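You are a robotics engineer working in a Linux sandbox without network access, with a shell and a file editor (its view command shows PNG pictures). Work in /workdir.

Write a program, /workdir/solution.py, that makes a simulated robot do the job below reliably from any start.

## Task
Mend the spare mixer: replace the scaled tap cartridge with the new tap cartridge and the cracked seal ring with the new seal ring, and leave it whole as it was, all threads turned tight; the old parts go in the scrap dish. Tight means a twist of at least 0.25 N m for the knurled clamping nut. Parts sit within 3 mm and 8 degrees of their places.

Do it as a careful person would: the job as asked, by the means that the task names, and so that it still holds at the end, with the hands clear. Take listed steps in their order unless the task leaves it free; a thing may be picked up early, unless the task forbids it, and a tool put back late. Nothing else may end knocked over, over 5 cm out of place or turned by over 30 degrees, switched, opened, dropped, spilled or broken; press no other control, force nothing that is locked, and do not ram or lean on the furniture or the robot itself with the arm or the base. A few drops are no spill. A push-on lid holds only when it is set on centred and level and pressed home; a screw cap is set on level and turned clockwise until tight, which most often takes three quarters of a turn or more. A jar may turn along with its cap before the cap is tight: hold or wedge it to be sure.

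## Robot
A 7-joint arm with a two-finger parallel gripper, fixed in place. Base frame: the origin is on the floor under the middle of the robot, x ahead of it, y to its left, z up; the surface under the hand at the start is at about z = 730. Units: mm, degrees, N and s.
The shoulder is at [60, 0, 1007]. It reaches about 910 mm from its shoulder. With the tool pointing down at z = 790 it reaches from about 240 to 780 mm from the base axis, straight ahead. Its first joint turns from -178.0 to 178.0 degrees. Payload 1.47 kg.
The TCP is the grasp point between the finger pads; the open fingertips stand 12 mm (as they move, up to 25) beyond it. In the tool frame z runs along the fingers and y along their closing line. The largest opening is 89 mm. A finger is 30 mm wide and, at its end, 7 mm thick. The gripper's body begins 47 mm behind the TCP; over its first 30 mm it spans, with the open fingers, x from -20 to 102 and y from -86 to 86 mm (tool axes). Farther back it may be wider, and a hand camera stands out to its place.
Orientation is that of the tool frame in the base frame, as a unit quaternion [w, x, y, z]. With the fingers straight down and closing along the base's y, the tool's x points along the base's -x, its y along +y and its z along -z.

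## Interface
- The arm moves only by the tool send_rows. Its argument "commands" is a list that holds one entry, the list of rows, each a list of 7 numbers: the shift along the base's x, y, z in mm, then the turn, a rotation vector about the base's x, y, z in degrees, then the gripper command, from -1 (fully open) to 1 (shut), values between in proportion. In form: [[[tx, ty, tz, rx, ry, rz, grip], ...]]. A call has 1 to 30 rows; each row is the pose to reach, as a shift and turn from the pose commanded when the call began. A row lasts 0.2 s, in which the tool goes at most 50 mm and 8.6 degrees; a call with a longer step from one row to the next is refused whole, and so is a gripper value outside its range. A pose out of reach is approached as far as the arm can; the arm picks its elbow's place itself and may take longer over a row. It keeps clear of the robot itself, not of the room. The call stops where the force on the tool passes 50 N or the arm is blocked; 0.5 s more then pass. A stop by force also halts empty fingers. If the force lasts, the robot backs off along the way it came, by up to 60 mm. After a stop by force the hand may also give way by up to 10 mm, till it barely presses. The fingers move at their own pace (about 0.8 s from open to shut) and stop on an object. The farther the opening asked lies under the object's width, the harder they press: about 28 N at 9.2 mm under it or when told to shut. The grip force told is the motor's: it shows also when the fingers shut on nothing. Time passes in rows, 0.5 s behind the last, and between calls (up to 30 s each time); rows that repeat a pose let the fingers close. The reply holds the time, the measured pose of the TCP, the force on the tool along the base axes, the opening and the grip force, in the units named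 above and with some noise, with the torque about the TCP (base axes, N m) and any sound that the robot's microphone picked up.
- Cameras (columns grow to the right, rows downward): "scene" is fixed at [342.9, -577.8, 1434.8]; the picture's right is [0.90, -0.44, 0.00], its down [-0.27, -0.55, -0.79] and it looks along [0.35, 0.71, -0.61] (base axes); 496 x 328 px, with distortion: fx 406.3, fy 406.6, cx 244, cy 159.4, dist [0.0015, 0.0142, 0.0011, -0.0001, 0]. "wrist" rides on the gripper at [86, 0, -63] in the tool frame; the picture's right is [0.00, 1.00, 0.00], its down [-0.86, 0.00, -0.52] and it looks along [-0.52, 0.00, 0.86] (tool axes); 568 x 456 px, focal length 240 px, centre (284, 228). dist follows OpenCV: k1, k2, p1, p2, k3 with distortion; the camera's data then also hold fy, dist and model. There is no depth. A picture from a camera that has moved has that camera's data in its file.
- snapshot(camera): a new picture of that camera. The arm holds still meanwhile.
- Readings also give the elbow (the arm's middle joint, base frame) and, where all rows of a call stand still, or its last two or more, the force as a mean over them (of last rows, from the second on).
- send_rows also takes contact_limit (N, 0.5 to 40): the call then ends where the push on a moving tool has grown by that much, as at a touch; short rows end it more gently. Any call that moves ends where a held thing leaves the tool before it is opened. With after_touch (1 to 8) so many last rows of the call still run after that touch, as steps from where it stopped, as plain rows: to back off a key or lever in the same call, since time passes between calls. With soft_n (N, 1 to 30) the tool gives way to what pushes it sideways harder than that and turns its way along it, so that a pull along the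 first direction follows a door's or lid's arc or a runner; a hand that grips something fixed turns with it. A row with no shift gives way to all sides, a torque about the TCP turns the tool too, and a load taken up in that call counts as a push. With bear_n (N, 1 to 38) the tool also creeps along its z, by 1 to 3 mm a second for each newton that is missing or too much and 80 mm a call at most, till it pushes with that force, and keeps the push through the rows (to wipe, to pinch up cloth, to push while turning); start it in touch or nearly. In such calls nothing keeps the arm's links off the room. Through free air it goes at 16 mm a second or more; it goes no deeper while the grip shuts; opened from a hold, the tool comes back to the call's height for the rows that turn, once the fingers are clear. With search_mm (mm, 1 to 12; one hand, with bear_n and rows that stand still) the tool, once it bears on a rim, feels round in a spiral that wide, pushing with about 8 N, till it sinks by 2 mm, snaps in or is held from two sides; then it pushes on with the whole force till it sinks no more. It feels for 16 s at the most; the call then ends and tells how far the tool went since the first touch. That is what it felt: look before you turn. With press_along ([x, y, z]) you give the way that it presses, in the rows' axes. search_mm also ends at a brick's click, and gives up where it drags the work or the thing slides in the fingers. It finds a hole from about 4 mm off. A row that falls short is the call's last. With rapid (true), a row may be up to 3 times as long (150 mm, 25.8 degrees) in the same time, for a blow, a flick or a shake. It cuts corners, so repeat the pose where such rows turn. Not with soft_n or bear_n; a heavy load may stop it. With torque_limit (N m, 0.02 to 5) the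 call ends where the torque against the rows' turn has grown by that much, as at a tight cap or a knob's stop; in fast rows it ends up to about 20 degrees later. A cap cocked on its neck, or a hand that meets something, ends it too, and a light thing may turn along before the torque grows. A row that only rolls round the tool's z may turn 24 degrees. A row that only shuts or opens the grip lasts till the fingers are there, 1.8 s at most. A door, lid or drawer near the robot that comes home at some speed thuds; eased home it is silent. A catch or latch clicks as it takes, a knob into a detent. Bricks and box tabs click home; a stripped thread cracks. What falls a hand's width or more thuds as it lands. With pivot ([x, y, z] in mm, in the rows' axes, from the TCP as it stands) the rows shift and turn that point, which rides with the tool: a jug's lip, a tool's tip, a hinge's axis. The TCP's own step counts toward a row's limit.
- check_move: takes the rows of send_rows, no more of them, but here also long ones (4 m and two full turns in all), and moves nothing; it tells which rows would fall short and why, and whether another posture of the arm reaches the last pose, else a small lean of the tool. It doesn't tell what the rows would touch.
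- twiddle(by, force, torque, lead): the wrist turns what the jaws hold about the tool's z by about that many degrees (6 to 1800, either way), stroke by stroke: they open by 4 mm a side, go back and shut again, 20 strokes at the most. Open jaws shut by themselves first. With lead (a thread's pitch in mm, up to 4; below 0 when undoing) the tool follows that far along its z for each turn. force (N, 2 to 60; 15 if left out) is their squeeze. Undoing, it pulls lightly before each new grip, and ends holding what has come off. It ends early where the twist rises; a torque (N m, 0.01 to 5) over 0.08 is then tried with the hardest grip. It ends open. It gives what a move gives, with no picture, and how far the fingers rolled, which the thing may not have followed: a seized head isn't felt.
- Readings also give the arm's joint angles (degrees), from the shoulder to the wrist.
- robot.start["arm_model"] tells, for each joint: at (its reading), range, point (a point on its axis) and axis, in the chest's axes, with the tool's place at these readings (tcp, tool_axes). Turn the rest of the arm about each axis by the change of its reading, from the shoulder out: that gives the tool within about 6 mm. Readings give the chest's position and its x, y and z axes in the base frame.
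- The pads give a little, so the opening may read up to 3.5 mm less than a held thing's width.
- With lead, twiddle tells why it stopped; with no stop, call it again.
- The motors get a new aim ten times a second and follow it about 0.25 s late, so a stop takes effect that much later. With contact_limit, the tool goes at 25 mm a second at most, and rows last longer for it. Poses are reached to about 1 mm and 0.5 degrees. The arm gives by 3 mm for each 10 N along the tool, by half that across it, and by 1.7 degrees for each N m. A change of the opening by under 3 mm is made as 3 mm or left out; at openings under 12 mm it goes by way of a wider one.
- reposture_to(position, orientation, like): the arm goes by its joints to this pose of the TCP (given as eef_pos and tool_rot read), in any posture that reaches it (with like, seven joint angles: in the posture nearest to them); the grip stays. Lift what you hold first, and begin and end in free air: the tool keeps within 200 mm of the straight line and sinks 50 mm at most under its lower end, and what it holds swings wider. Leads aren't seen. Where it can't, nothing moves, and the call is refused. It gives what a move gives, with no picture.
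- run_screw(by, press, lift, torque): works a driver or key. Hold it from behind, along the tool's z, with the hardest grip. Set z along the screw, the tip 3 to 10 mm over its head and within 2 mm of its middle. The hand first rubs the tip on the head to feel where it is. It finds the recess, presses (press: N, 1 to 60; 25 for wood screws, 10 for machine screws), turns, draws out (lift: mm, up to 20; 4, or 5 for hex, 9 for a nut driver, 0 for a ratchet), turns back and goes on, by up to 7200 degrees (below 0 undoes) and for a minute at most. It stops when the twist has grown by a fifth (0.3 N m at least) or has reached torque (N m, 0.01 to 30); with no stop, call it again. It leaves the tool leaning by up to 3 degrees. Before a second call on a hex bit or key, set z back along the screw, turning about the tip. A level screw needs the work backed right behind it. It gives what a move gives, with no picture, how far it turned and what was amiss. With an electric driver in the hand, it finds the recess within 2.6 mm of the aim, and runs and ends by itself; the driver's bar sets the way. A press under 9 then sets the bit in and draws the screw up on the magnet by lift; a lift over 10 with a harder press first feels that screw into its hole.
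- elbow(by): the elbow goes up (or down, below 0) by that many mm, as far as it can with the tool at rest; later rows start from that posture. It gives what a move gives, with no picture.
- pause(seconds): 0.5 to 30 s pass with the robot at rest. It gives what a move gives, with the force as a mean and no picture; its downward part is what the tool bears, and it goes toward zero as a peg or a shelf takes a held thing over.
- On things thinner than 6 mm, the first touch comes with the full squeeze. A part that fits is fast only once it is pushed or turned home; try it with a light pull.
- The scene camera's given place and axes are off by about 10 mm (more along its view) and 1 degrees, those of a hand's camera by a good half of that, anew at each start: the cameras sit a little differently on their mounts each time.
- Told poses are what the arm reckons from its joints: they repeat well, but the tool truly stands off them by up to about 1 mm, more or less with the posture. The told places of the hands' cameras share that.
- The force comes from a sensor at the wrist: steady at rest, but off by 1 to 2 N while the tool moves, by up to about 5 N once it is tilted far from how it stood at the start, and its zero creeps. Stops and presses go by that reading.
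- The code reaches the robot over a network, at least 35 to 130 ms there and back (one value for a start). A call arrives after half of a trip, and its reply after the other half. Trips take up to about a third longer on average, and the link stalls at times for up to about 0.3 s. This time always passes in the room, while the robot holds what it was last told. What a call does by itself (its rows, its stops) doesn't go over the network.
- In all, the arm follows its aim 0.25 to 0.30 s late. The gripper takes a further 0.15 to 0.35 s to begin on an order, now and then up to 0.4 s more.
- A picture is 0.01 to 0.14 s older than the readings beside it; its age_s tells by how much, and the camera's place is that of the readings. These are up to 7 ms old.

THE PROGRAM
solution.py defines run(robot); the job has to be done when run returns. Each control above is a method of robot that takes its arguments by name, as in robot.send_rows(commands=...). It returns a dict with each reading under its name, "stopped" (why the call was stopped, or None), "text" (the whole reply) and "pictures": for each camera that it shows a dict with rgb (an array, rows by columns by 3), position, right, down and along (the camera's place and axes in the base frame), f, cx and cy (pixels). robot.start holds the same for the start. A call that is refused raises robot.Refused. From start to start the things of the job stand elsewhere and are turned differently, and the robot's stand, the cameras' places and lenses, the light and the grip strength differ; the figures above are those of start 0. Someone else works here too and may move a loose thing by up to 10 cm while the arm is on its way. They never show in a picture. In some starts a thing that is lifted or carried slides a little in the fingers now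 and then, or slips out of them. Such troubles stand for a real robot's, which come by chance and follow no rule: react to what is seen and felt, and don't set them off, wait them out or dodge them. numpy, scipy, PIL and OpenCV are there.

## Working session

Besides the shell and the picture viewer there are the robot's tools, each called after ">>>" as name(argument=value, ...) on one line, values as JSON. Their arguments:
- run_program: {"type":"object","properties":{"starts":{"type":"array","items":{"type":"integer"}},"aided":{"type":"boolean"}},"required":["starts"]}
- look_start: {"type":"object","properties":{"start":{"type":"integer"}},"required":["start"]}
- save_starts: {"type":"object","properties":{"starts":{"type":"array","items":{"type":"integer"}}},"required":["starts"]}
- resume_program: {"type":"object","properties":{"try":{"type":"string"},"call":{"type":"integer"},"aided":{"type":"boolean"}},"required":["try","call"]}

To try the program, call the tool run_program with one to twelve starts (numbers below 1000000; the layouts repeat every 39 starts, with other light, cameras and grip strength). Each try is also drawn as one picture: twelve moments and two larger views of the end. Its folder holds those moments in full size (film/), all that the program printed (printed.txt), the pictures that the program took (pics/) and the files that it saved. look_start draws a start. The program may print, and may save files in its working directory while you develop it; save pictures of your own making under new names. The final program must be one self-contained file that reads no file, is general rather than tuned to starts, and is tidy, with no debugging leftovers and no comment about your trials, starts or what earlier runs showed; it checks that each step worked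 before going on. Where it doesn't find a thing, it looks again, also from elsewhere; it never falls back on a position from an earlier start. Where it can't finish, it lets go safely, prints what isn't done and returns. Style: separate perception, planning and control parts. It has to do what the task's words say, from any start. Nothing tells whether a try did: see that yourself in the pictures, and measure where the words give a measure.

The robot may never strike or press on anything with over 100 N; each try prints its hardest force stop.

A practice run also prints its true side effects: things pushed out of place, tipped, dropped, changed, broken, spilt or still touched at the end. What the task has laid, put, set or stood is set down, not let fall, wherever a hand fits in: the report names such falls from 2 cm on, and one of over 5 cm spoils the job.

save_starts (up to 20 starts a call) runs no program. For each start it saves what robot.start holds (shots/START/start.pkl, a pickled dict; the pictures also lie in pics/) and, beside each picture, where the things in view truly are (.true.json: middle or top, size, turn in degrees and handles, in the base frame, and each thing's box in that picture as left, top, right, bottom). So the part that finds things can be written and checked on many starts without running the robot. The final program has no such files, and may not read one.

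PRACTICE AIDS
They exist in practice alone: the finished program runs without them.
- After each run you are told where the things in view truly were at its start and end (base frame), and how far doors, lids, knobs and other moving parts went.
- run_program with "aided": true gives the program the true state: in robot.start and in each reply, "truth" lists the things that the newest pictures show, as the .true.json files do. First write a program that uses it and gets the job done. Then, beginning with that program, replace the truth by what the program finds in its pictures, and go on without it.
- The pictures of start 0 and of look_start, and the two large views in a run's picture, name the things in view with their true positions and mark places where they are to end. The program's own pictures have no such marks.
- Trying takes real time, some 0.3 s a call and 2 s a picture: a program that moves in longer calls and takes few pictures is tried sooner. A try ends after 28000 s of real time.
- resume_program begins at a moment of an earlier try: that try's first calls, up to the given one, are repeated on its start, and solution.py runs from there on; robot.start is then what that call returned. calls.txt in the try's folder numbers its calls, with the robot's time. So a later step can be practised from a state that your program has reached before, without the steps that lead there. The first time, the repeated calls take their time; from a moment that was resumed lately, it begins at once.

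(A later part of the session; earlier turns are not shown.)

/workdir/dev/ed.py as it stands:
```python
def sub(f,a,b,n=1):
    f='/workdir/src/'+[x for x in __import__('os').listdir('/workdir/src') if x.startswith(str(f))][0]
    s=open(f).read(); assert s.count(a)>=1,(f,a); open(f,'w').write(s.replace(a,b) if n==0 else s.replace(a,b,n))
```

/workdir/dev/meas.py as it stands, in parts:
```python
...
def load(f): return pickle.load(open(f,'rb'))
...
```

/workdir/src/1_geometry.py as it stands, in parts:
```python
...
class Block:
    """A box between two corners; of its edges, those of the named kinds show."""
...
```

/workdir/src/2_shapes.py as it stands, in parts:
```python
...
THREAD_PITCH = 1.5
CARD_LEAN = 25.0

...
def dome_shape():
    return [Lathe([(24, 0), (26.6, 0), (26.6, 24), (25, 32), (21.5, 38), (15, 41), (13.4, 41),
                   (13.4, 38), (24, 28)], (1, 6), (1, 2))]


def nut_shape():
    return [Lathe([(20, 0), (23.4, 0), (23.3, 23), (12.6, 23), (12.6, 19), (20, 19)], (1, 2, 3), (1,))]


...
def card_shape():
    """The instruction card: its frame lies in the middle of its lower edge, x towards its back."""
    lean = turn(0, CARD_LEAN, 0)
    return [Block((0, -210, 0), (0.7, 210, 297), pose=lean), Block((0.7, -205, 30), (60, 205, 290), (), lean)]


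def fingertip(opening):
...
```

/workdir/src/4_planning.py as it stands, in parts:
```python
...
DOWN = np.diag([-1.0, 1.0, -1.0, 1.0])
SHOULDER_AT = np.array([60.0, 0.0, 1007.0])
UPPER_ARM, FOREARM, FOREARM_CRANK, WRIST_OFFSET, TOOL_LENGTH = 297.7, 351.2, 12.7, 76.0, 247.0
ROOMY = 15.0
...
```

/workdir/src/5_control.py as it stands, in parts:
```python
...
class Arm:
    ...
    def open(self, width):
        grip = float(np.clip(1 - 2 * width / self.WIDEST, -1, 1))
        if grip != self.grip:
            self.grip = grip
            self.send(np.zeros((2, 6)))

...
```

```bash
cd /workdir && cat src/6_skills.py src/7_job.py
```

```text
# =====================================================================================
# Skills
# =====================================================================================

class Fitter:
    """Looks, takes, carries and puts, and keeps the world up to date as it goes."""

    def __init__(self, robot):
        self.arm, self.world = Arm(robot), World()
        self.first_picture = robot.start["pictures"]["wrist"]
        self.camera = Camera(self.first_picture, self.arm.tool)
        self.load, self.grip = {}, None

    # ----- moving and looking -----

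    def hand(self):
        return hand_points(self.arm.width, self.load.items())

    def go(self, goal):
        """Bring the hand to a pose in free air."""
        for _ in range(4):
            if self.arm.is_at(goal):
                return
            if self.arm.tool[2, 3] > TABLE + 130 and apart(self.arm.tool, goal) > 60:
                self.arm.raise_elbow()
            self.arm.follow(route(self.arm.aim, self.arm.roll, goal, self.hand(), self.world.known()))
            self.check_grip()
        if not self.arm.is_at(goal, 2.5):
            raise Trouble("the arm does not get where it should")

    def look(self):
        return self.camera.view(self.arm.picture(), self.arm.tool, self.arm.width, self.load.items())

    def look_at(self, points, distance, bearing=None):
        """Take a picture of the points; the bearing is the camera's, seen from them."""
        def cost(tool, towards):
            aside = 0.0 if bearing is None else abs(wrap(heading(towards) - bearing))
            return aside + 0.1 * abs(posture(tool).roll - self.arm.roll) + 0.1 * np.linalg.norm(towards)
        self.go(viewpoint(points, distance, self.camera.mount, self.hand(), self.world.known(), cost))
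        return self.look()

    def look_round(self, place, distance, bearings):
        """Pictures of a place from bearings that are counted from its far side."""
        bearings = sorted(bearings, reverse=self.arm.roll < 0)
        return [self.look_at(place[None], distance, heading(place - SHOULDER_AT) + bearing)
                for bearing in bearings]

    def survey(self):
        """Find the mixer from high up, then from close by, and then all that stands round it."""
        world, arm = self.world, self.arm
        views = [self.camera.view(self.first_picture, arm.tool, arm.width)] if self.first_picture else []
        self.first_picture, middle = None, heading(arm.tool[:3, 3]) / 2
        for bearing in (middle, middle - 30, middle + 30):
            for roll in np.sign(arm.roll) * np.array((125, -125)):
                arm.follow([line(arm.aim, high_lookout(bearing, roll), arm.roll)])
                views.append(self.look())
            world.rim = table_rim(views)
            pose, score = search_table(world.whole, views, world)
            if score >= 0.15:
                break
        else:
            raise Trouble("the mixer is nowhere to be seen")
        world.assembled_at(self.camera.calibrate(world.whole.shape, pose, views))
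        world.card.pose, score = search_card(views, world)
        close = self.look_round(apply(world.mixer.pose, (30, 0, 100)), 230, (-135, -50, 50, 135))
        world.assembled_at(self.camera.calibrate(world.whole.shape, world.mixer.pose, views + close))
        if likeness(world.whole, world.mixer.pose, close, [])[0] < LIKELY:
            raise Trouble("the mixer does not look as it should")
        world.card.pose, score = search_card(views, world)
        world.rim = table_rim(views + close)
        for thing in (world.dish, world.new_cartridge, world.new_ring):
            self.find(thing, close)

    def sighted(self, thing, views):
        """Update a loose thing's pose from the pictures, and tell whether they show it."""
        pose = locate(thing, views, self.world)
        if pose is not None:
            self.world.place(thing, pose)
        return pose is not None

    def find(self, thing, views=()):
        """Find a loose thing: in the pictures at hand, where it was last, and then all over the table."""
        if views and self.sighted(thing, views):
            return
        for place, distance, bearings in hunting_grounds(thing, self.world):
            if self.sighted(thing, self.look_round(place, distance, bearings)):
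                return
        raise Trouble(f"the {thing.name} is nowhere to be seen")

    def find_rib(self, cartridge):
        """Look at a standing cartridge's four sides, one after the other, until its rib shows."""
        sides, looks, bearing = {}, [0] * 4, None
        for _ in range(8):
            view, before = self.look_at(cartridge.points[::20], 170, bearing), cartridge.pose
            self.find(cartridge, [view])
            if apart(before, cartridge.pose) > 8:
                sides, looks = {}, [0] * 4
            poses = [cartridge.pose @ turn(0, 0, 90 * side) for side in range(4)]
            for side, pose in enumerate(poses):
                seen = rib_sighting(pose, view, self.world.around(cartridge))
                if seen is not None:
                    sides[side] = seen
            side = max(range(4), key=lambda side: sides[side].score if side in sides else 0.2 - 0.03 * looks[side])
            others_bare = sum(seen.score < 0.15 for other, seen in sides.items() if other != side) == 3
            if side in sides and sides[side].score > (0.3 if looks[side] else 0.6) or others_bare and looks[side]:
                cartridge.pose = shift(cartridge.pose[:3, 3]) @ turn(0, 0, heading(
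                    (sides[side].pose if side in sides else poses[side])[:3, 0]))
                return
            bearing, looks[side] = heading(-poses[side][:3, 1]), looks[side] + 1
        raise Trouble("the new cartridge's rib does not show")

    def find_hooked(self, ring, cartridge):
        """See how a ring sits on a standing cartridge, and tell whether it is there."""
        world, views, ring.pose = self.world, [], None
        lowest_rest = ring.seat - cartridge.seat if world.on_mixer(cartridge) else 0
        for bearings in ((-70, 70), (0,), (140,)):
            views += self.look_round(apply(cartridge.pose, (0, 0, 35)), 160, bearings)
            pose, score = ring_on(cartridge.pose, ring, lowest_rest, views, world.around())
            if score >= SURE:
                if lowest_rest and apart(pose, world.seat(ring)) < 4 and bare_neck(world.mixer, views) > 0.5:
                    return False
                world.place(ring, pose)
                return True
        return False

    # ----- taking -----

    def check_grip(self):
        if self.load and self.arm.width < max(self.grip.width - 5, 1.5):
            raise Lost("the fingers are empty")

    def grasp(self, part, grip, tool):
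        """Close the fingers on a part that is known to be where the tool pose expects it."""
        entry = backed_off(tool, part, grip)
        self.arm.open(grip.opening)
        self.go(entry)
        self.arm.feel(tool, 5, 3.0)
        if self.arm.is_at(tool, 2.5):
            self.arm.shut()
            if abs(self.arm.width - grip.width) < 3.5:
                self.load, self.grip, part.pose = {part: hold_of(part, grip, self.arm.tool)}, grip, None
                return
            self.arm.open(grip.opening)
        self.arm.feel(entry, 10, 4.0)
        raise Trouble(f"the fingers did not get hold of the {part.name}")

    def take(self, part, goals, identify=None):
        """Pick a loose part up so that it can go to one of the goals; tell whether there is such a way."""
        for _ in range(4):
            plan = transfer(part, goals, self.world)
            if plan is None:
                return False
            (grip, tool), planned = plan, part.pose
            self.arm.open(grip.opening)
            self.go(low_lookout(backed_off(tool, part, grip), self.hand(), self.world.known()))
            self.find(part, [self.look()])
            if apart(planned, part.pose) < 6:
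                if identify:
                    part.pose = shift((part.pose - planned)[:3, 3]) @ planned
                tool = shift((part.pose - planned)[:3, 3]) @ tool if part.round else part.pose @ inverse(planned) @ tool
                self.grasp(part, grip, tool)
                self.lift_clear()
                return True
            if identify:
                identify(part)
        raise Trouble(f"the {part.name} does not stay in its place")

    def lift_clear(self):
        """Raise what is held out of whatever it stood in."""
        clear = shift(0, 0, 12) @ self.arm.aim
        if np.linalg.norm((clear - self.world.mixer.pose)[:2, 3]) < 45:
            clear = over_stack(clear, self.load.items(), self.world)
        self.arm.move(line(self.arm.aim, clear, step=6.0))
        self.check_grip()

    def check_hold(self, view):
        """See whether the part has slid in the fingers."""
        part, hold = next(iter(self.load.items()))
        seen = held_pose(part, self.arm.tool, hold, view, self.world.around())
        slide = inverse(self.arm.tool) @ seen.pose @ inverse(hold)
        self.load = {thing: slide @ pose for thing, pose in self.load.items()}

    # ----- putting -----

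    def tool_for(self, goal):
        """The tool pose that has the held part at the goal."""
        return goal @ inverse(next(iter(self.load.values())))

    def choose_goal(self, goals):
        part, hold = next(iter(self.load.items()))
        goal = best_goal(part, self.grip, inverse(hold), goals, self.world)[1]
        if goal is None:
            raise Trouble(f"there is no place to reach with the {part.name}")
        return goal

    def release(self, opening=None):
        """Let go of what is held and draw the hand back."""
        tool, load, self.load = self.arm.tool, self.load, {}
        for thing, hold in load.items():
            self.world.place(thing, tool @ hold)
        self.arm.open(opening or self.grip.opening)
        self.arm.feel(backed_off(self.arm.aim, next(iter(load)), self.grip), 10, 4.0)

    def put(self, goals, into_dish=False):
        """Set the held part down at the best of the goals that the function gives."""
        part, world = next(iter(self.load)), self.world
        for _ in range(4):
            goal = self.choose_goal(goals())
            self.go(low_lookout(shift(0, 0, 30) @ self.tool_for(goal), self.hand(), world.known()))
            view, dish = self.look(), world.dish.pose
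            self.check_hold(view)
            if into_dish:
                self.find(world.dish, [view])
                if apart(dish, world.dish.pose) > 5:
                    continue
            tool = self.tool_for(goal)
            self.go(shift(0, 0, 30) @ tool)
            self.arm.feel(shift(0, 0, 8) @ tool, 4, 3.0)
            self.arm.feel(shift(0, 0, -6) @ tool, 3, 1.0)
            if self.arm.tool[2, 3] < tool[2, 3] + 6:
                self.release()
                world.place(part, goal)
                return
            self.lift_clear()
            self.review()
        raise Trouble(f"the {part.name} can't be set down")

    def park(self):
        """Set the held part down on the open table and see that it stands there."""
        part = next(iter(self.load))
        self.put(lambda: free_spots(part, self.world))
        self.find(part, [self.look()])

    def review(self):
        """Look anew at all that lies loose."""
        views = self.look_round(apply(self.world.mixer.pose, (30, 0, 100)), 230, (-135, -50, 50, 135))
        for thing in self.world.loose():
            self.sighted(thing, views)

    def bring_over(self, goals):
        """Carry the held part over its goal on the mixer; give the tool pose that has it there."""
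        goal = self.choose_goal(goals)
        self.go(over_stack(self.tool_for(goal), self.load.items(), self.world))
        self.check_hold(self.look())
        tool = self.tool_for(goal)
        self.go(over_stack(tool, self.load.items(), self.world))
        return tool

    def lower_onto(self, tool, slack, force, width):
        """Lower the held part to within the slack of its place, feeling for the way where it sticks."""
        def short():
            return self.arm.tool[2, 3] - tool[2, 3] > slack
        for _ in range(3):
            self.arm.feel(shift(0, 0, tool[2, 3] - 3 - self.arm.aim[2, 3]) @ self.arm.aim, 4)
            if not short():
                return True
            self.arm.search(force, width)
        return not short()

    def level_ring(self, ring, cartridge, bottom):
        """Take a hooked ring from outside and lead it down round its cartridge."""
        plan = levelling(ring.pose, cartridge.pose, bottom, self.world.known(ring, cartridge), 1)
        if plan is None:
            raise Trouble(f"the hand can't get at the {ring.name}")
        entry, tool, *way, last = plan[1]
        self.grasp(ring, ROUND_GRIP, tool)
        for station in way:
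            self.arm.move(line(self.arm.aim, station, step=3.0, turning=4.0))
        return last


# =====================================================================================
# The job
# =====================================================================================

STROKE = 135.0
TIGHT = 0.45


class Job:
    """The steps of the repair.  Each can be taken up again from wherever it was broken off."""

    def __init__(self, robot):
        self.fitter = Fitter(robot)
        self.arm, self.world = self.fitter.arm, self.fitter.world

    def steps(self):
        world = self.world
        return [("find the things", self.fitter.survey),
                ("take the handle off", lambda: self.take_off(world.handle)),
                ("take the dome cover off", lambda: self.take_off(world.dome)),
                ("undo the clamping nut", lambda: self.take_off(world.nut)),
                ("take the scaled cartridge and the cracked ring out", self.take_out_old_parts),
                ("put the old parts in the scrap dish", self.scrap_old_parts),
                ("fit the new cartridge", self.fit_cartridge),
                ("fit the new ring", self.fit_ring),
                ("screw the clamping nut tight", self.fit_nut),
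                ("press the dome cover on", lambda: self.press_on(world.dome)),
                ("press the handle on", lambda: self.press_on(world.handle)),
                ("check the work", self.check_work)]

    # ----- stripping -----

    def grasp_in_place(self, part, grip):
        options = grasps(part, grip, (0,), self.world)
        if not options:
            raise Trouble(f"the hand can't get at the {part.name}")
        self.fitter.grasp(part, grip, options[0][1])

    def take_off(self, part):
        if not self.fitter.load and self.world.on_mixer(part):
            self.grasp_in_place(part, part.grips[0])
            if part is self.world.nut:
                self.unscrew()
            self.arm.lift(12, 2.0)
            self.fitter.lift_clear()
        if self.fitter.load:
            self.fitter.park()

    def wind_back(self, roll):
        """Take a new grip on the nut with the wrist at this roll."""
        load, self.fitter.load = self.fitter.load, {}
        self.arm.open(NUT_GRIP.width + 11)
        self.arm.spin(self.arm.roll - roll)
        self.arm.shut()
        self.fitter.load = load
        self.fitter.check_grip()

    def unscrew(self):
        """Turn the nut stroke by stroke until it follows a light pull."""
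        for _ in range(10):
            self.wind_back(STROKE)
            self.arm.spin(2 * STROKE, THREAD_PITCH * 2 * STROKE / 360, 15.0)
            held_at = self.arm.aim
            if self.arm.feel(shift(0, 0, 5) @ held_at, 4, 0.7):
                return
            self.arm.move(line(self.arm.aim, held_at))
        raise Trouble("the clamping nut does not come off")

    def hook_old_ring(self):
        """Lift the old ring and hook it over the cartridge's shoulder.

        Only what is inside keeps it round in the fingers, so it leaves the mixer with the cartridge.
        """
        ring, cartridge, fitter = self.world.old_ring, self.world.old_cartridge, self.fitter
        ring.pose = self.world.seat(ring)
        self.grasp_in_place(ring, ROUND_GRIP._replace(spins=(90, 270)))
        self.arm.lift(cartridge.seat + SHOULDER + 2 - ring.seat, 3.0)
        self.arm.move(line(self.arm.aim, shift(7.7 * cartridge.pose[:3, 1]) @ self.arm.aim, step=2.0))
        self.arm.feel(shift(0, 0, -5) @ self.arm.aim, 2, 0.5)
        fitter.release()
        if not fitter.find_hooked(ring, cartridge):
            ring.pose = self.world.seat(ring)
            raise Trouble("the cracked ring is not to be seen on the cartridge")

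    def take_out_old_parts(self):
        world, fitter = self.world, self.fitter
        ring, cartridge = world.old_ring, world.old_cartridge
        if not fitter.load and world.on_mixer(cartridge):
            if not is_hooked(ring, cartridge):
                self.hook_old_ring()
            if not is_hooked(ring, cartridge):
                raise Trouble("the cracked ring slid back")
            self.grasp_in_place(cartridge, STEM_GRIP)
            fitter.load[ring], ring.pose = inverse(self.arm.tool) @ ring.pose, None
            self.arm.lift(40, 3.0)
            fitter.lift_clear()
        if fitter.load:
            rider = inverse(fitter.load[cartridge]) @ fitter.load[ring]
            fitter.put(lambda: unhooking_spots(cartridge, rider, world), True)
            ring.pose = None
            fitter.find(cartridge, [fitter.look()])

    def scrap_old_parts(self):
        world, fitter = self.world, self.fitter
        ring, cartridge = world.old_ring, world.old_cartridge
        for _ in range(3):
            if not fitter.find_hooked(ring, cartridge) or not is_hooked(ring, cartridge):
                break
            last = fitter.level_ring(ring, cartridge, cartridge.pose[2, 3] + 1)
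            self.arm.feel(last, 3)
            fitter.release()
        for part in (cartridge, ring):
            if part.pose is None:
                fitter.find(part)
            if not world.in_dish(part):
                if not fitter.take(part, dish_spots(part, world)):
                    raise Trouble(f"the {part.name} can't be brought to the dish")
                fitter.put(lambda: dish_spots(part, world), True)
                fitter.find(part, [fitter.look()])

    # ----- putting together -----

    def fetch(self, part, goals, identify=None):
        """Take a part so that it can go on the mixer, by way of the open table if need be."""
        fitter = self.fitter
        for _ in range(3):
            if fitter.load:
                return
            if identify:
                identify(part)
            if not fitter.take(part, goals, identify):
                if not fitter.take(part, free_spots(part, self.world)):
                    break
                fitter.park()
        raise Trouble(f"the hand can't get at the {part.name}")

    def fit_cartridge(self):
        cartridge, fitter = self.world.new_cartridge, self.fitter
        goals = [(0.0, self.world.seat(cartridge))]
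        self.fetch(cartridge, goals, fitter.find_rib)
        tool = fitter.bring_over(goals)
        if not fitter.lower_onto(tool, 2.5, 8, 4):
            fitter.lift_clear()
            raise Trouble("the new cartridge does not go in")
        fitter.release()
        cartridge.pose = goals[0][1]

    def fit_ring(self):
        world, fitter = self.world, self.fitter
        ring, cartridge = world.new_ring, world.new_cartridge
        if fitter.load or not world.on_mixer(ring):
            goals = hooking_spots(cartridge, world)
            self.fetch(ring, goals)
            tool = fitter.bring_over(goals)
            if not fitter.lower_onto(tool, 4.5, 3, 2):
                fitter.lift_clear()
                raise Trouble("the new ring does not go over the cartridge")
            fitter.release(13)
        if not fitter.find_hooked(ring, cartridge):
            raise Trouble("the new ring is not on the cartridge")
        last = fitter.level_ring(ring, cartridge, world.seat(ring)[2, 3])
        seated = fitter.lower_onto(last, 2.5, 5, 2.5)
        fitter.release()
        if not seated:
            raise Trouble("the new ring does not go down on its seat")
        ring.pose = world.seat(ring)

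    def fit_nut(self):
        world, fitter, nut = self.world, self.fitter, self.world.nut
        if fitter.load or not world.on_mixer(nut):
            goals = turned_round(world.seat(nut) @ shift(0, 0, 4))
            self.fetch(nut, goals)
            if not fitter.lower_onto(fitter.bring_over(goals), 2.5, 6, 3):
                fitter.lift_clear()
                raise Trouble("the clamping nut does not find the thread")
            fitter.release()
        nut.pose = world.seat(nut) @ shift(0, 0, 4)
        self.grasp_in_place(nut, NUT_GRIP)
        for _ in range(10):
            self.wind_back(-STROKE)
            if not self.arm.spin(-2 * STROKE, -THREAD_PITCH * 2 * STROKE / 360, 9.0, torque_limit=0.3):
                self.wind_back(self.arm.roll - 40 if self.arm.roll > 60 else self.arm.roll)
                if not self.arm.spin(-20, 0, 1.5, torque_limit=TIGHT) and "torque" in self.arm.stopped:
                    fitter.release()
                    nut.pose = world.seat(nut)
                    return
        fitter.release()
        raise Trouble("the clamping nut does not get tight")

    def press_on(self, part):
        world, fitter = self.world, self.fitter
        seat = world.seat(part)
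        goals = turned_round(seat) if part is world.dome else [(0.0, seat)]
        self.fetch(part, goals)
        tool = fitter.bring_over(goals)
        if not fitter.lower_onto(tool, 3.5, 5, 3):
            fitter.lift_clear()
            raise Trouble(f"the {part.name} does not go on")
        for force in (28, 38):
            touching = self.arm.tool
            self.arm.feel(shift(0, 0, -force * 0.95) @ self.arm.aim, force, force / 30)
            snapped = "snap" in self.arm.text
            if not self.arm.stopped:
                self.arm.move(line(self.arm.aim, shift(0, 0, -1.5) @ touching, step=4.0))
            if snapped:
                break
        else:
            raise Trouble(f"the {part.name} does not snap on")
        fitter.release()
        part.pose = seat

    def check_work(self):
        world, fitter = self.world, self.fitter
        views = fitter.look_round(apply(world.mixer.pose, (30, 0, 100)), 230, (-60, 60))
        for part in (world.dome, world.handle):
            pose, score = fitted_poses(part, [world.seat(part)], grid(0, 1), ON_AXIS, views, world.around(part))[0]
            if score < SURE or apart(pose, world.seat(part)) > 3:
                raise Trouble(f"the {part.name} does not sit as it should")

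    # ----- troubles -----

    def persist(self, step):
        """Do a step, picking up after its troubles; give the last trouble if it can't be done."""
        trouble = None
        for _ in range(6):
            try:
                if isinstance(trouble, Lost):
                    self.recover()
                step()
                return None
            except Trouble as latest:
                trouble = latest
        return trouble

    def recover(self):
        """Find again what slipped out of the fingers."""
        fitter = self.fitter
        lost, fitter.load = list(fitter.load), {}
        for part in lost:
            part.last_place = self.arm.tool[:3, 3]
        for part in lost:
            fitter.find(part)

    def give_up(self):
        pass


def run(robot):
    job = Job(robot)
    steps = job.steps()
    for index, (_, step) in enumerate(steps):
        trouble = job.persist(step)
        if trouble:
            job.give_up()
            print(f"Stopped, since {trouble}. Not done: " + "; ".join(words for words, _ in steps[index:]))
            return
    print("The mixer is mended.")
```

```bash
cd /workdir && cat dev/debug.py dev/ed.py dev/build.sh dev/sum.sh dev/exp.py dev/x1.py
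```

```text
# ---------------- development overlay ----------------
import pickle, time, traceback
np.set_printoptions(precision=1, suppress=True, linewidth=220)
NAMES = {"handle": "tap handle", "dome cover": "dome cover", "clamping nut": "knurled clamping nut", "cracked ring": "cracked seal ring",
         "new ring": "new seal ring", "scaled cartridge": "scaled tap cartridge", "new cartridge": "new tap cartridge", "scrap dish": "scrap dish"}
DBG = dict(calls=0, truth={}, pics=0, depth=0, log=[], t0=time.process_time())
TRACE = open('trace.txt', 'w')
def say(*a): print(f"{DBG['calls']:4d}", " " * DBG['depth'], *a, file=TRACE, flush=True)
class Spy:
    def __init__(s, r):
        s.r, s.start, s.Refused = r, r.start, r.Refused
        s.see(r.start)
    def see(s, reply):
        if reply.get('pictures'):
            DBG['truth'] = {t['name']: t for t in reply.get('truth') or []}
    def __getattr__(s, name):
        def call(**k):
            reply = getattr(s.r, name)(**k); DBG['calls'] += 1; s.see(reply)
            if name != 'snapshot':
                ex = [l.split('; the commanded')[0].replace('the force on the tool changed by as much as was asked', 'touch') for l in reply['text'].split('\n') if l.split(':')[0] not in ('time_s', 'eef_pos', 'tool_rot', 'contact_force', 'wrist_torque', 'width', 'gripper_force', 'elbow', 'chest position', 'chest axes', 'joint angles', 'mean force', 'stops so far') and not l.startswith('joints allow')]
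                if ex: say('  *', name, {a: b for a, b in k.items() if a != 'commands'}, np.array(reply['eef_pos']), 'F', np.array(reply['contact_force']), 'w', reply['width'], 'j7 %.0f' % reply['joint angles'][6], ' | '.join(ex)[:200])
            return reply
        return call
def truth_of(thing):
    for n, t in DBG['truth'].items():
        if n == NAMES.get(thing.name) or (thing.name == 'clamping nut' and 'nut' in n): return t
def versus(thing, pose):
    if pose is None: return 'none'
    mid = apply(pose, thing.centre); s = f"{mid} yaw {heading(pose[:3, 0]):.0f} tilt {tilt_of(pose):.0f}"
    t = truth_of(thing)
    if t:
        c = np.array(t.get('centre', t.get('top'))); e = mid - c
        if thing.name == 'scrap dish': e[2] = 0
        s += f" | err {e} truth yaw {t['yaw']:.0f} tilt {t.get('tilt')}" + (' BADEST' if np.linalg.norm(e) > 3 else '')
    return s
def trace(cls, name, after=None, before=None):
    old = getattr(cls, name)
    def new(self, *a, **k):
        if before is not False: say(name, *[x.name for x in a if isinstance(x, Thing)])
        DBG['depth'] += 1
        try: r = old(self, *a, **k)
        except Trouble as e:
            if not getattr(e, 'told', 0): say('TROUBLE', type(e).__name__, e, 'at', self.arm.tool[:3, 3], 'w', self.arm.width); e.told = 1
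            raise
        finally: DBG['depth'] -= 1
        if after: after(self, r, *a)
        return r
    setattr(cls, name, new)
def wrapf(name, after):
    old = globals()[name]
    def new(*a, **k):
        t = time.process_time(); r = old(*a, **k); after(r, time.process_time() - t, *a); return r
    globals()[name] = new
_view = Camera.view
def view(self, picture, tool, opening, load=()):
    v = _view(self, picture, tool, opening, load); v.index = DBG['calls']
    w = DBG['job'].world
    DBG['log'].append(dict(call=DBG['calls'], tool=tool, opening=opening, mount=self.mount, table=self.table_colour, load=[(t.name, h) for t, h in load],
                           poses={t.name: t.pose for t in w.things}, truth=DBG['truth'], rim=w.rim))
    pickle.dump(DBG['log'], open('log.pkl', 'wb'))
    return v
Camera.view = view
SC = []
wrapf('pose_on_table', lambda r, t, *a: SC.append('%.2f' % r.score))
def said_locate(r, t, thing, views, world):
    say('locate', thing.name, [v.index for v in views], '/'.join(SC), versus(thing, r), '%.1fs' % t); SC.clear()
wrapf('locate', said_locate)
wrapf('search_card', lambda r, t, *a: (say('card', SC, apply(r[0], (62.8, 0, 134)), '%.0f' % heading(r[0][:3, 0]), '%.1fs' % t), SC.clear()))
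wrapf('ring_on', lambda r, t, c, ring, low, views, o: say('ring on', ring.name, [v.index for v in views], '%.2f' % r.score, versus(ring, r.pose)))
wrapf('held_pose', lambda r, t, part, tool, hold, view, others: say('hold', 'SLID %s' % (inverse(tool) @ r.pose - hold)[:3, 3] if apart(r.pose, tool @ hold) > 0.01 else 'kept', '%.2f' % r.score, versus(part, r.pose)))
wrapf('bare_neck', lambda r, t, *a: say('bare neck %.2f' % r))
wrapf('rib_sighting', lambda r, t, *a: r is None or say('rib %.2f at %.0f' % (r.score, heading(r.pose[:3, 0]))))
wrapf('transfer', lambda r, t, *a: say('transfer', None if r is None else f"w {r[0].width} lean {lean_of(r[1]):.0f} roll {posture(r[1]).roll:.0f}", '%.1fs' % t))
trace(Fitter, 'survey', lambda s, r: say('mixer', s.world.mixer.pose[:3, 3], '%.1f' % heading(s.world.mixer.pose[:3, 0]), 'mount', s.camera.mount[:3, 3]))
trace(Fitter, 'grasp', lambda s, r, *a: say(' held w', s.arm.width, s.arm.tool[:3, 3], 'lean %.0f j7 %.0f/%.0f' % (lean_of(s.arm.tool), s.arm.roll, posture(s.arm.tool).roll)))
trace(Fitter, 'find_rib', lambda s, r, c: say(' rib', versus(c, c.pose)))
trace(Fitter, 'lower_onto', lambda s, r, tool, *a: say(' lowered', r, (s.arm.tool - tool)[:3, 3]))
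for n in ('take', 'put', 'find_hooked', 'level_ring', 'review', 'bring_over'): trace(Fitter, n)
for n in ('go', 'find'): trace(Fitter, n, before=False)
for n in ('take_off', 'take_out_old_parts', 'scrap_old_parts', 'fit_cartridge', 'fit_ring', 'fit_nut', 'press_on', 'check_work', 'recover', 'give_up'): trace(Job, n)
_init = Job.__init__
def init(self, robot):
    DBG['job'] = self; _init(self, robot)
Job.__init__ = init
_run = run
def run(robot):
    try: _run(Spy(robot))
    except Exception: print('CRASH', traceback.format_exc()[-600:]); say('CRASH', traceback.format_exc())
    import resource
    say('cpu %.0f s, mem %.0f MB' % (time.process_time() - DBG['t0'], resource.getrusage(resource.RUSAGE_SELF).ru_maxrss / 1024))
def sub(f,a,b,n=1):
    f='/workdir/src/'+[x for x in __import__('os').listdir('/workdir/src') if x.startswith(str(f))][0]
    s=open(f).read(); assert s.count(a)>=1,(f,a); open(f,'w').write(s.replace(a,b) if n==0 else s.replace(a,b,n))
#!/bin/sh
cd /workdir
cat src/[0-8]_*.py > solution.py
[ "$1" = final ] || cat dev/debug.py >> solution.py
python3 -m py_compile solution.py
#!/bin/sh
# sum.sh RUN : short account of each try
for d in /workdir/runs/$1_*; do echo "== $(basename $d)"; grep -E "TROUBLE|BADEST|CRASH|Error|Stopped|mended|cpu |left the tool|thud|SLID|force on the tool passed|blocked|Refused|crack" $d/trace.txt | grep -v "cracked\b.*\(grasp\|find_hooked\|level_ring\)" | grep -vE "^ *[0-9]+ +(grasp|find_hooked|level_ring|take) " | awk '/fit cracked|locate cracked/ && !/BADEST/ {next} {print}' | cut -c1-${2:-190} | head -${3:-25}; done
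# exp.py RUN CALL script.py : solution.py = program + overlay + beliefs of that moment + script (def exp(job, fitter, arm, world))
import sys,os,pickle,glob,numpy as np
run,call,script=sys.argv[1],int(sys.argv[2]),sys.argv[3]
L=pickle.load(open(f'/workdir/runs/{run}/log.pkl','rb')); e=[x for x in L if x['call']<=call][-1]; nxt=[x for x in L if x['call']>=call][0]
os.system('/workdir/dev/build.sh')
t=lambda a: None if a is None else np.round(a,5).tolist()
state=dict(mount=t(L[-1]['mount']),table=t(e['table']),rim=t(nxt['rim']),poses={n:t(p) for n,p in nxt['poses'].items()})
open('/workdir/solution.py','a').write(f'''
STATE={state!r}
{open(script).read()}
def T(*names):
    DBG['job'].fitter.look()
    a=DBG['job'].arm
    say('  tcp',a.tool[:3,3],'w',a.width,'F',a.force,[(n.split()[0],t.get('centre'),t['yaw'],t.get('tilt')) for n,t in DBG['truth'].items() if any(k in n for k in names)])
def _run(robot):
    robot.start=dict(robot.start); robot.start['pictures']=robot.snapshot(camera='wrist')['pictures']
    job=Job(robot); f=job.fitter; f.camera.mount=np.array(STATE['mount']); f.camera.table_colour=np.float32(STATE['table']); f.first_picture=None
    job.world.rim=np.array(STATE['rim'])
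    for t in job.world.things:
        p=STATE['poses'][t.name]
        if p is not None: t.pose=np.array(p); t.last_place=t.middle
    job.arm.grip=1.0 if robot.start['gripper_force']>10 else 1-2*job.arm.width/89
    exp(job,f,job.arm,job.world)
''')
def exp(job,f,arm,w):
    ring=w.old_ring; ring.pose=w.seat(ring)
    job.grasp_in_place(ring, ROUND_GRIP._replace(spins=(90,270))); f.load={}
    arm.lift(24,3.0); T('cracked')
    for i in range(14):
        try: arm.lift(3,1.5)
        except Lost: say('lost')
        T('cracked')
    arm.lift(40,5); T('cracked','scaled')
```

```bash
cd /workdir && cat dev/lib.py dev/show.py dev/rings.py dev/t13.py dev/plan.py; ls; ls runs* tries* 2>/dev/null | tail -50
```

```text
import glob,pickle,os,sys,json,time
import numpy as np,cv2
np.set_printoptions(precision=2,suppress=True,linewidth=200,legacy="1.25")
for _f in sorted(glob.glob('/workdir/src/[0-7]_*.py')): exec(compile(open(_f).read(),_f,'exec'))
class Log:
    def __init__(s,run):
        s.dir=f'/workdir/runs/{run}' if '_start' in run else glob.glob(f'/workdir/runs/{run}*')[0]; L=pickle.load(open(s.dir+'/log.pkl','rb'))
        P=sorted(glob.glob(s.dir+'/pics/*_wrist.png'),key=lambda p:int(os.path.basename(p).split('_')[0]))
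        s.E={}
        for e,p in zip(L,P): e['png']=p; s.E[e['call']]=e
        s.final=L[-1]['mount']
    def world(s,c):
        w=World(); e=s.E[c]; w.rim=e['rim']
        for t in w.things: t.pose=e['poses'][t.name]
        return w
    def view(s,c,w=None,mount=None):
        e=s.E[c]; d=json.load(open(e['png'][:-3]+'json')); d['rgb']=cv2.imread(e['png'])[:,:,::-1]
        cam=Camera.__new__(Camera); cam.mount=s.final if mount is None else mount; cam.table_colour=e['table']
        w=w or s.world(c); by={t.name:t for t in w.things}
        v=cam.view(d,e['tool'],e['opening'],[(by[n],h) for n,h in e['load']]); v.rgb=d['rgb']; v.name=f"{os.path.basename(s.dir)}:{c}"; v.tool=e['tool']; v.truth=e['truth']; v.index=c
        v.load=[(by[n],h) for n,h in e['load']]
        return v
def bright(rgb):
    im=rgb.astype(np.float32); im=im/np.percentile(im,97)
    return np.clip(im**0.7*235,0,255).astype(np.uint8)[:,:,::-1]
def draw(v,items,centre=None,half=80,k=3,others=()):
    if centre is None: x0=y0=0; size=(int(568*k),int(456*k))
    else: x0,y0=np.round(v.project(np.array(centre,float))).astype(int)-half; size=(int(2*half*k),)*2
    im=cv2.warpAffine(bright(v.rgb),np.array([[k,0,-x0*k],[0,k,-y0*k]],float),size,flags=cv2.INTER_CUBIC)
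    for i,(sh,po) in enumerate(items):
        P,N=v.outline(sh,po,[it for j,it in enumerate(items) if j!=i]+list(others),4)
        for u in v.project(apply(po,P)):
            cv2.circle(im,tuple(np.round((u-[x0,y0])*k*16).astype(int)),int(8+2*k),(0,255,0),-1,cv2.LINE_AA,4)
    cv2.putText(im,v.name,(4,14),0,0.45,(0,255,255),1)
    return im
def sheet(ims,cols,out='/workdir/tmp/m.png'):
    ims=list(ims); h=max(i.shape[0] for i in ims); w=max(i.shape[1] for i in ims)
    ims=[cv2.copyMakeBorder(i,0,h-i.shape[0],0,w-i.shape[1],0) for i in ims]
    while len(ims)%cols: ims.append(ims[0]*0)
    cv2.imwrite(out,np.vstack([np.hstack(ims[r:r+cols]) for r in range(0,len(ims),cols)]))
NAMES = {"handle": "tap handle", "dome cover": "dome cover", "clamping nut": "knurled clamping nut", "cracked ring": "cracked seal ring",
         "new ring": "new seal ring", "scaled cartridge": "scaled tap cartridge", "new cartridge": "new tap cartridge", "scrap dish": "scrap dish"}
def true_pose(t,truth):
    r=truth.get(NAMES.get(t.name))
    if not r or r.get('tilt',0)>2: return None
    if t.name=='scrap dish':
        c=r.get('top',r.get('centre')); return upright(c[0],c[1],730,r['yaw'])
    return shift(np.array(r['centre'],float))@turn(0,0,r['yaw'])@shift(-t.centre)
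def layout(s):
    l=pickle.load(open('/workdir/dev/layouts.pkl','rb'))[s]; w=World(); w.assembled_at(l['mixer'])
    w.rim=np.array([[-1,0,200.],[1,0,-1100],[0,1,-480],[0,-1,-480]]) if s!=6 else l['rim']
    for n in ('card','dish','new_cartridge','new_ring'): getattr(w,n).pose=l[n]
    y=apply(inverse(w.mixer.pose),w.card.pose[:3,3])[1]
    if y<140: w.card.pose=shift(w.mixer.pose[:3,1]*min(140-y,40))@w.card.pose
    return w
# show.py cols k run:call[,call..][:half] ...   overlay of the beliefs held at the next picture
exec(open('/workdir/dev/lib.py').read())
cols,k=int(sys.argv[1]),float(sys.argv[2]); ims=[]
for a in sys.argv[3:]:
    run,calls,*h=a.split(':'); L=Log(run)
    for c in map(int,calls.split(',')):
        w=L.world(c); v=L.view(c,w)
        items=[] if os.environ.get('BARE') else w.around()+[(t.shape,v.tool@hh) for t,hh in v.load]
        if h: ims.append(draw(v,items,apply(v.tool,(0,0,float(h[1]) if len(h)>1 else 40)),int(h[0]),k))
        else: ims.append(draw(v,items,None,0,k))
sheet(ims,cols)
# cases for ring_on: (name, world, ring, cartridge, views, truth centre, truth tilt, true direction)
import re
def ring_cases(pattern):
    out=[]
    for d in sorted(glob.glob(f'/workdir/runs/{pattern}')):
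        if not os.path.exists(d+'/trace.txt') or not os.path.exists(d+'/log.pkl') or d.endswith('035_start3'): continue
        L=None
        for l in open(d+'/trace.txt'):
            m=re.search(r'ring on (\w+ ring) (\[\d+, \d+\])',l)
            if not m: continue
            L=L or Log(os.path.basename(d)); cs=eval(m[2]); w=L.world(cs[-1])
            ring,c=(w.new_ring,w.new_cartridge) if m[1]=='new ring' else (w.old_ring,w.old_cartridge)
            tr=L.E[cs[-1]]['truth']; t=tr.get(NAMES[ring.name]); tc=tr.get(NAMES[c.name])
            if not t or not tc or c.pose is None or (d.endswith('035_start10')): continue
            ring.pose=None
            off=np.array(t['centre'])-tc['centre']
            out.append((f'{os.path.basename(d)}:{cs[0]}',w,ring,c,[L.view(k,w) for k in cs],np.array(t['centre']),t['tilt'],heading(off)))
    return out
exec(open('/workdir/dev/lib.py').read()); exec(open('/workdir/dev/rings.py').read())
C=ring_cases('03[45]*')
def explain(view,things):
    "edge field without the edges of the known things"
    field=bearing_of(*view.slopes,view.faint); known=np.zeros(field.shape[:2]+(3,),np.float32)
    for i,(sh,po) in enumerate(things):
        P,N=view.outline(sh,po,things[:i]+things[i+1:],0.7); u=np.round(view.project(apply(po,P))).astype(int)
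        known[u[:,1],u[:,0]]=np.c_[N[:,0]**2-N[:,1]**2,2*N[:,0]*N[:,1],np.ones(len(N))]
    known=cv2.GaussianBlur(known,(0,0),1.2); near=(known[...,2]/0.22).clip(0,1); dirn=known[...,:2]/np.maximum(known[...,2:],1e-4)
    same=((unit(field)*dirn).sum(axis=2)-0.5).clip(0,0.4)/0.4
    return field*(1-0.8*near*same)[...,None]
def face_values(ring,pose,view,others,shifts):
    P=apply(pose,circles((22,0),(23.6,2),(23.6,6),(22,8),(20.4,2),(20.4,6))); P=P[view.shows(P)&~hidden_by([(ring.shape,pose),*view.hand,*others],P,view.eye)]
    u=view.project(P+shifts[:,None]); return np.stack([read_at(f,u) for f in (view.light,view.blueness,view.redness)],-1)
mode=sys.argv[1]; errs=[]
for name,w,ring,c,vs,tc,tt,td in C:
    if tt<10: continue
    others=w.around(); t0=time.time()
    if 'x' in mode:
        for v in vs:
            f=explain(v,others)
            for b in (0.5,1.2): v.fields[b]=cv2.GaussianBlur(f,(0,0),b).astype(np.float32)
    sh=lattice((-1.5,-.5,.5,1.5),(-1.5,-.5,.5,1.5),(-1,0,1,2,3,4)); res=[]
    for d in range(-180,180,10):
        p=hanging_pose(c.pose,d,32); s=likeness(ring,p,vs,others,sh,0.5)
        if 'u' in mode:
            dev=np.mean([np.linalg.norm((lambda f:(f-np.median(f,axis=1,keepdims=True))*(1,2,2))(face_values(ring,p,v,others,sh)),axis=2).clip(0,0.7).mean(axis=1) for v in vs],axis=0)
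            s=s*np.exp(-float(sys.argv[2])*dev)
        res.append((s.max(),d,sh[s.argmax()],p))
    s,d,o,p=max(res,key=lambda r:r[0]); far=max(r[0] for r in res if abs(wrap(r[1]-d))>=40)
    e=apply(shift(o)@p,(0,0,4))-tc; errs.append((abs(wrap(d-td)),np.linalg.norm(e),far/s))
    if len(sys.argv)>3: print(name,ring.name[:3],'%.2f'%s,'2nd %.2f'%(far/s),'dir',d,'true %.0f'%td,'tilt',tt,'err',e)
errs=np.array(errs); print(mode,len(errs),'mean',errs.mean(0),'max',errs.max(0),'>25:',(errs[:,0]>25).sum())
exec(open('/workdir/dev/lib.py').read())
def d(p): return 'NONE' if p is None else 'w%.0f l%.0f r%.0f'%(p[0].width,lean_of(p[1]),posture(p[1]).roll)
for s in (list(map(int,sys.argv[1:])) or range(39)):
    w=layout(s); o=f'{s:2d}'
    for part in (w.handle,w.dome,w.nut):
        g=grasps(part,part.grips[0],(0,),w)
        if not g: o+=f' NOGRASP {part.name}'; continue
        hold=hold_of(part,part.grips[0],g[0][1]); part.pose=None
        part.pose=best_goal(part,part.grips[0],inverse(hold),free_spots(part,w),w)[1]
        if part.pose is None: o+=f' NOPARK {part.name}'
    c,r=w.old_cartridge,w.old_ring
    if not grasps(r,ROUND_GRIP._replace(spins=(90,270)),(0,),w): o+=' NORING'
    r.pose=hanging_pose(c.pose,heading(c.pose[:3,1]),35); g=grasps(c,STEM_GRIP,(0,),w); rider=inverse(c.pose)@r.pose
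    hold=hold_of(c,STEM_GRIP,g[0][1]); c.pose=r.pose=None
    sp=unhooking_spots(c,rider,w); cost,c.pose=best_goal(c,STEM_GRIP,inverse(hold),sp,w)
    ok=[levelling(hanging_pose(c.pose,heading(c.pose[:3,1])+a,35),c.pose,c.pose[2,3]+1,w.known(c),1) is not None for a in (-20,-10,0,10,20)]
    o+=f' unhook n={len(sp)} {cost:.0f} dish={w.in_dish(c)} {"".join(str(int(x)) for x in ok)}'; r.pose=c.pose
    c=w.new_cartridge; p=transfer(c,[(0,w.seat(c))],w); o+=' | cart '+d(p)
    if p is None: o+=' move '+d(transfer(c,free_spots(c,w),w))
    c.pose=w.seat(c); r=w.new_ring; g=hooking_spots(c,w); p=transfer(r,g,w); o+=f' | hook {len(g)} ring '+d(p)
    if p is None: o+=' move '+d(transfer(r,free_spots(r,w),w))
    print(o,flush=True)
__pycache__
dev
pics
runs
shots
solution.py
src
start0
tmp
006_start0
007_start0
008_start0
009_start0
010_start0
011_start1
012_start1
013_start1
014_start1
015_start1
016_start1
017_start1
018_start1
019_start1
020_start1
021_start1
022_start1
023_start1
024_start1
025_start1
026_start1
027_start1
028_start1
029_start13
029_start24
029_start36
030_start0
031_start1
031_start13
032_start1
032_start13
032_start24
033_start0
033_start1
033_start24
034_start0
034_start2
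034_start3
034_start4
034_start5
034_start6
035_start0
035_start10
035_start3
035_start5
035_start6
035_start7
035_start8
035_start9
036_start0
```

```bash
cd /workdir && cp -r src /workdir/dev/src_035 && cat > /tmp/e1.py <<'EOF'
exec(open('/workdir/dev/ed.py').read())
# ---- shapes
sub(2,'CARD_LEAN = 25.0','CARD_LEAN = 26.8\nSHOULDER_AT = np.array([60.0, 0.0, 1007.0])')
sub(4,'SHOULDER_AT = np.array([60.0, 0.0, 1007.0])\n','')
sub(2,'''    return [Block((0, -210, 0), (0.7, 210, 297), pose=lean), Block((0.7, -205, 30), (60, 205, 290), (), lean)]''',
'''    return [Block((0, -210, 0), (0.7, 210, 297), pose=lean),
            Block((0, -201, 9), (0.7, 201, 288), pose=lean),
            Block((0.7, -205, 30), (60, 205, 290), (), lean)]''')
sub(2,'(13.4, 38), (24, 28)], (1, 6), (1, 2))]','(13.4, 38), (24, 28)], (0, 1, 6), (1, 2))]')
sub(2,'(12.6, 19), (20, 19)], (1, 2, 3), (1,))]','(12.6, 19), (20, 19)], (0, 1, 2, 3), (1,))]')
EOF
python3 /tmp/e1.py; cat dev/bench.py | head -60; python3 - <<'EOF'
import pickle
l=pickle.load(open('/workdir/dev/layouts.pkl','rb'))
import numpy as np
np.set_printoptions(precision=0,suppress=True)
S=np.array([60,0])
for k in ('mixer','dish','new_cartridge','new_ring'):
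    r=[np.linalg.norm(l[s][k][:2,3]-S) for s in range(39)]; print(k,min(r),max(r))
EOF
```

```text
# bench.py runs... : locate benchmark on logged views
exec(open('/workdir/dev/lib.py').read())
exec(os.environ.get('PRE',''))
rng=np.random.default_rng(0); res={}
only=os.environ.get('ONLY')
for d in [d for r in sys.argv[1:] for d in sorted(glob.glob(f'/workdir/runs/{r}_*'))]:
    L=Log(os.path.basename(d)); cs=list(L.E)[3:]
    for c in cs[::int(os.environ.get('STEP',3))]:
        w=L.world(c); v=L.view(c,w); held=[t.name for t,h in v.load]
        exec(os.environ.get('POST',''))
        tp={t:true_pose(t,v.truth) for t in w.things}
        for t,p in tp.items():
            if p is not None and t.name not in held: t.pose=p
        for t,p in tp.items():
            if p is None or t.name in held or t is w.old_ring or p[2,3]>740 or (only and only not in t.name): continue
            o=w.around(t); pts=t.points[::5]
            vis=(v.shows(pts)&~hidden_by([*v.hand,*o],pts,v.eye)).mean(); dist=np.linalg.norm(t.middle-v.eye)
            if vis<0.8 or dist>400: continue
            t.pose=shift(*rng.normal(0,2.5,2),0)@p@turn(0,0,rng.normal(0,5 if len(t.yaws)!=6 else 20))
            g=[t.pose@turn(0,0,y) for y in t.yaws if abs(wrap(y))<=45]
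            q,s=pose_on_table(t,g,8,[v],w); t.pose=None; q=p if q is None else q
            e=np.linalg.norm(apply(q,t.centre)-apply(p,t.centre)); ye=0 if t.round else abs((heading(q[:3,0])-heading(p[:3,0])+45)%90-45)
            sf=ef=fs=np.nan
            if os.environ.get('FAR'):
                f,sf=search_table(t,[v],w); ef=99 if f is None else np.linalg.norm(apply(f,t.centre)-apply(p,t.centre))
                big=Thing('x',[Block(t.skin.min(0)-8,t.skin.max(0)+8)]); big.pose=p; w.things.append(big)
                fs=search_table(t,[v],w)[1]; w.things.pop()
            t.pose=p; res.setdefault(t.name,[]).append((dist,s,e,ye,sf,ef,fs,v.name))
for n,r in res.items():
    a=np.array([x[:7] for x in r],float)
    for lo,hi in ((0,220),(220,400)):
        b=a[(a[:,0]>=lo)&(a[:,0]<hi)]
        if len(b): print(f"{n:17s} <{hi} n={len(b):3d} score",np.percentile(b[:,1],(0,10,50)),'err',np.percentile(b[:,2],(50,90,100)),'yaw',np.percentile(b[:,3],(90,100)).round(0),'far ok %.2f'%np.mean(b[:,5]<5),'false',np.percentile(b[:,6],(90,100)))
    print('    worst',[(x[7][4:],round(x[1],2),round(x[2],1)) for x in sorted(r,key=lambda x:x[1]-0.03*x[2])[:3]],[(x[7][4:],round(x[6],2)) for x in sorted(r,key=lambda x:-x[6])[:1]])
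mixer 555.0441423886932 663.844108206136
dish 489.3199362380405 738.8870008330097
new_cartridge 367.02725251598457 823.0696600279905
new_ring 353.01274764518064 746.0308304621198
```

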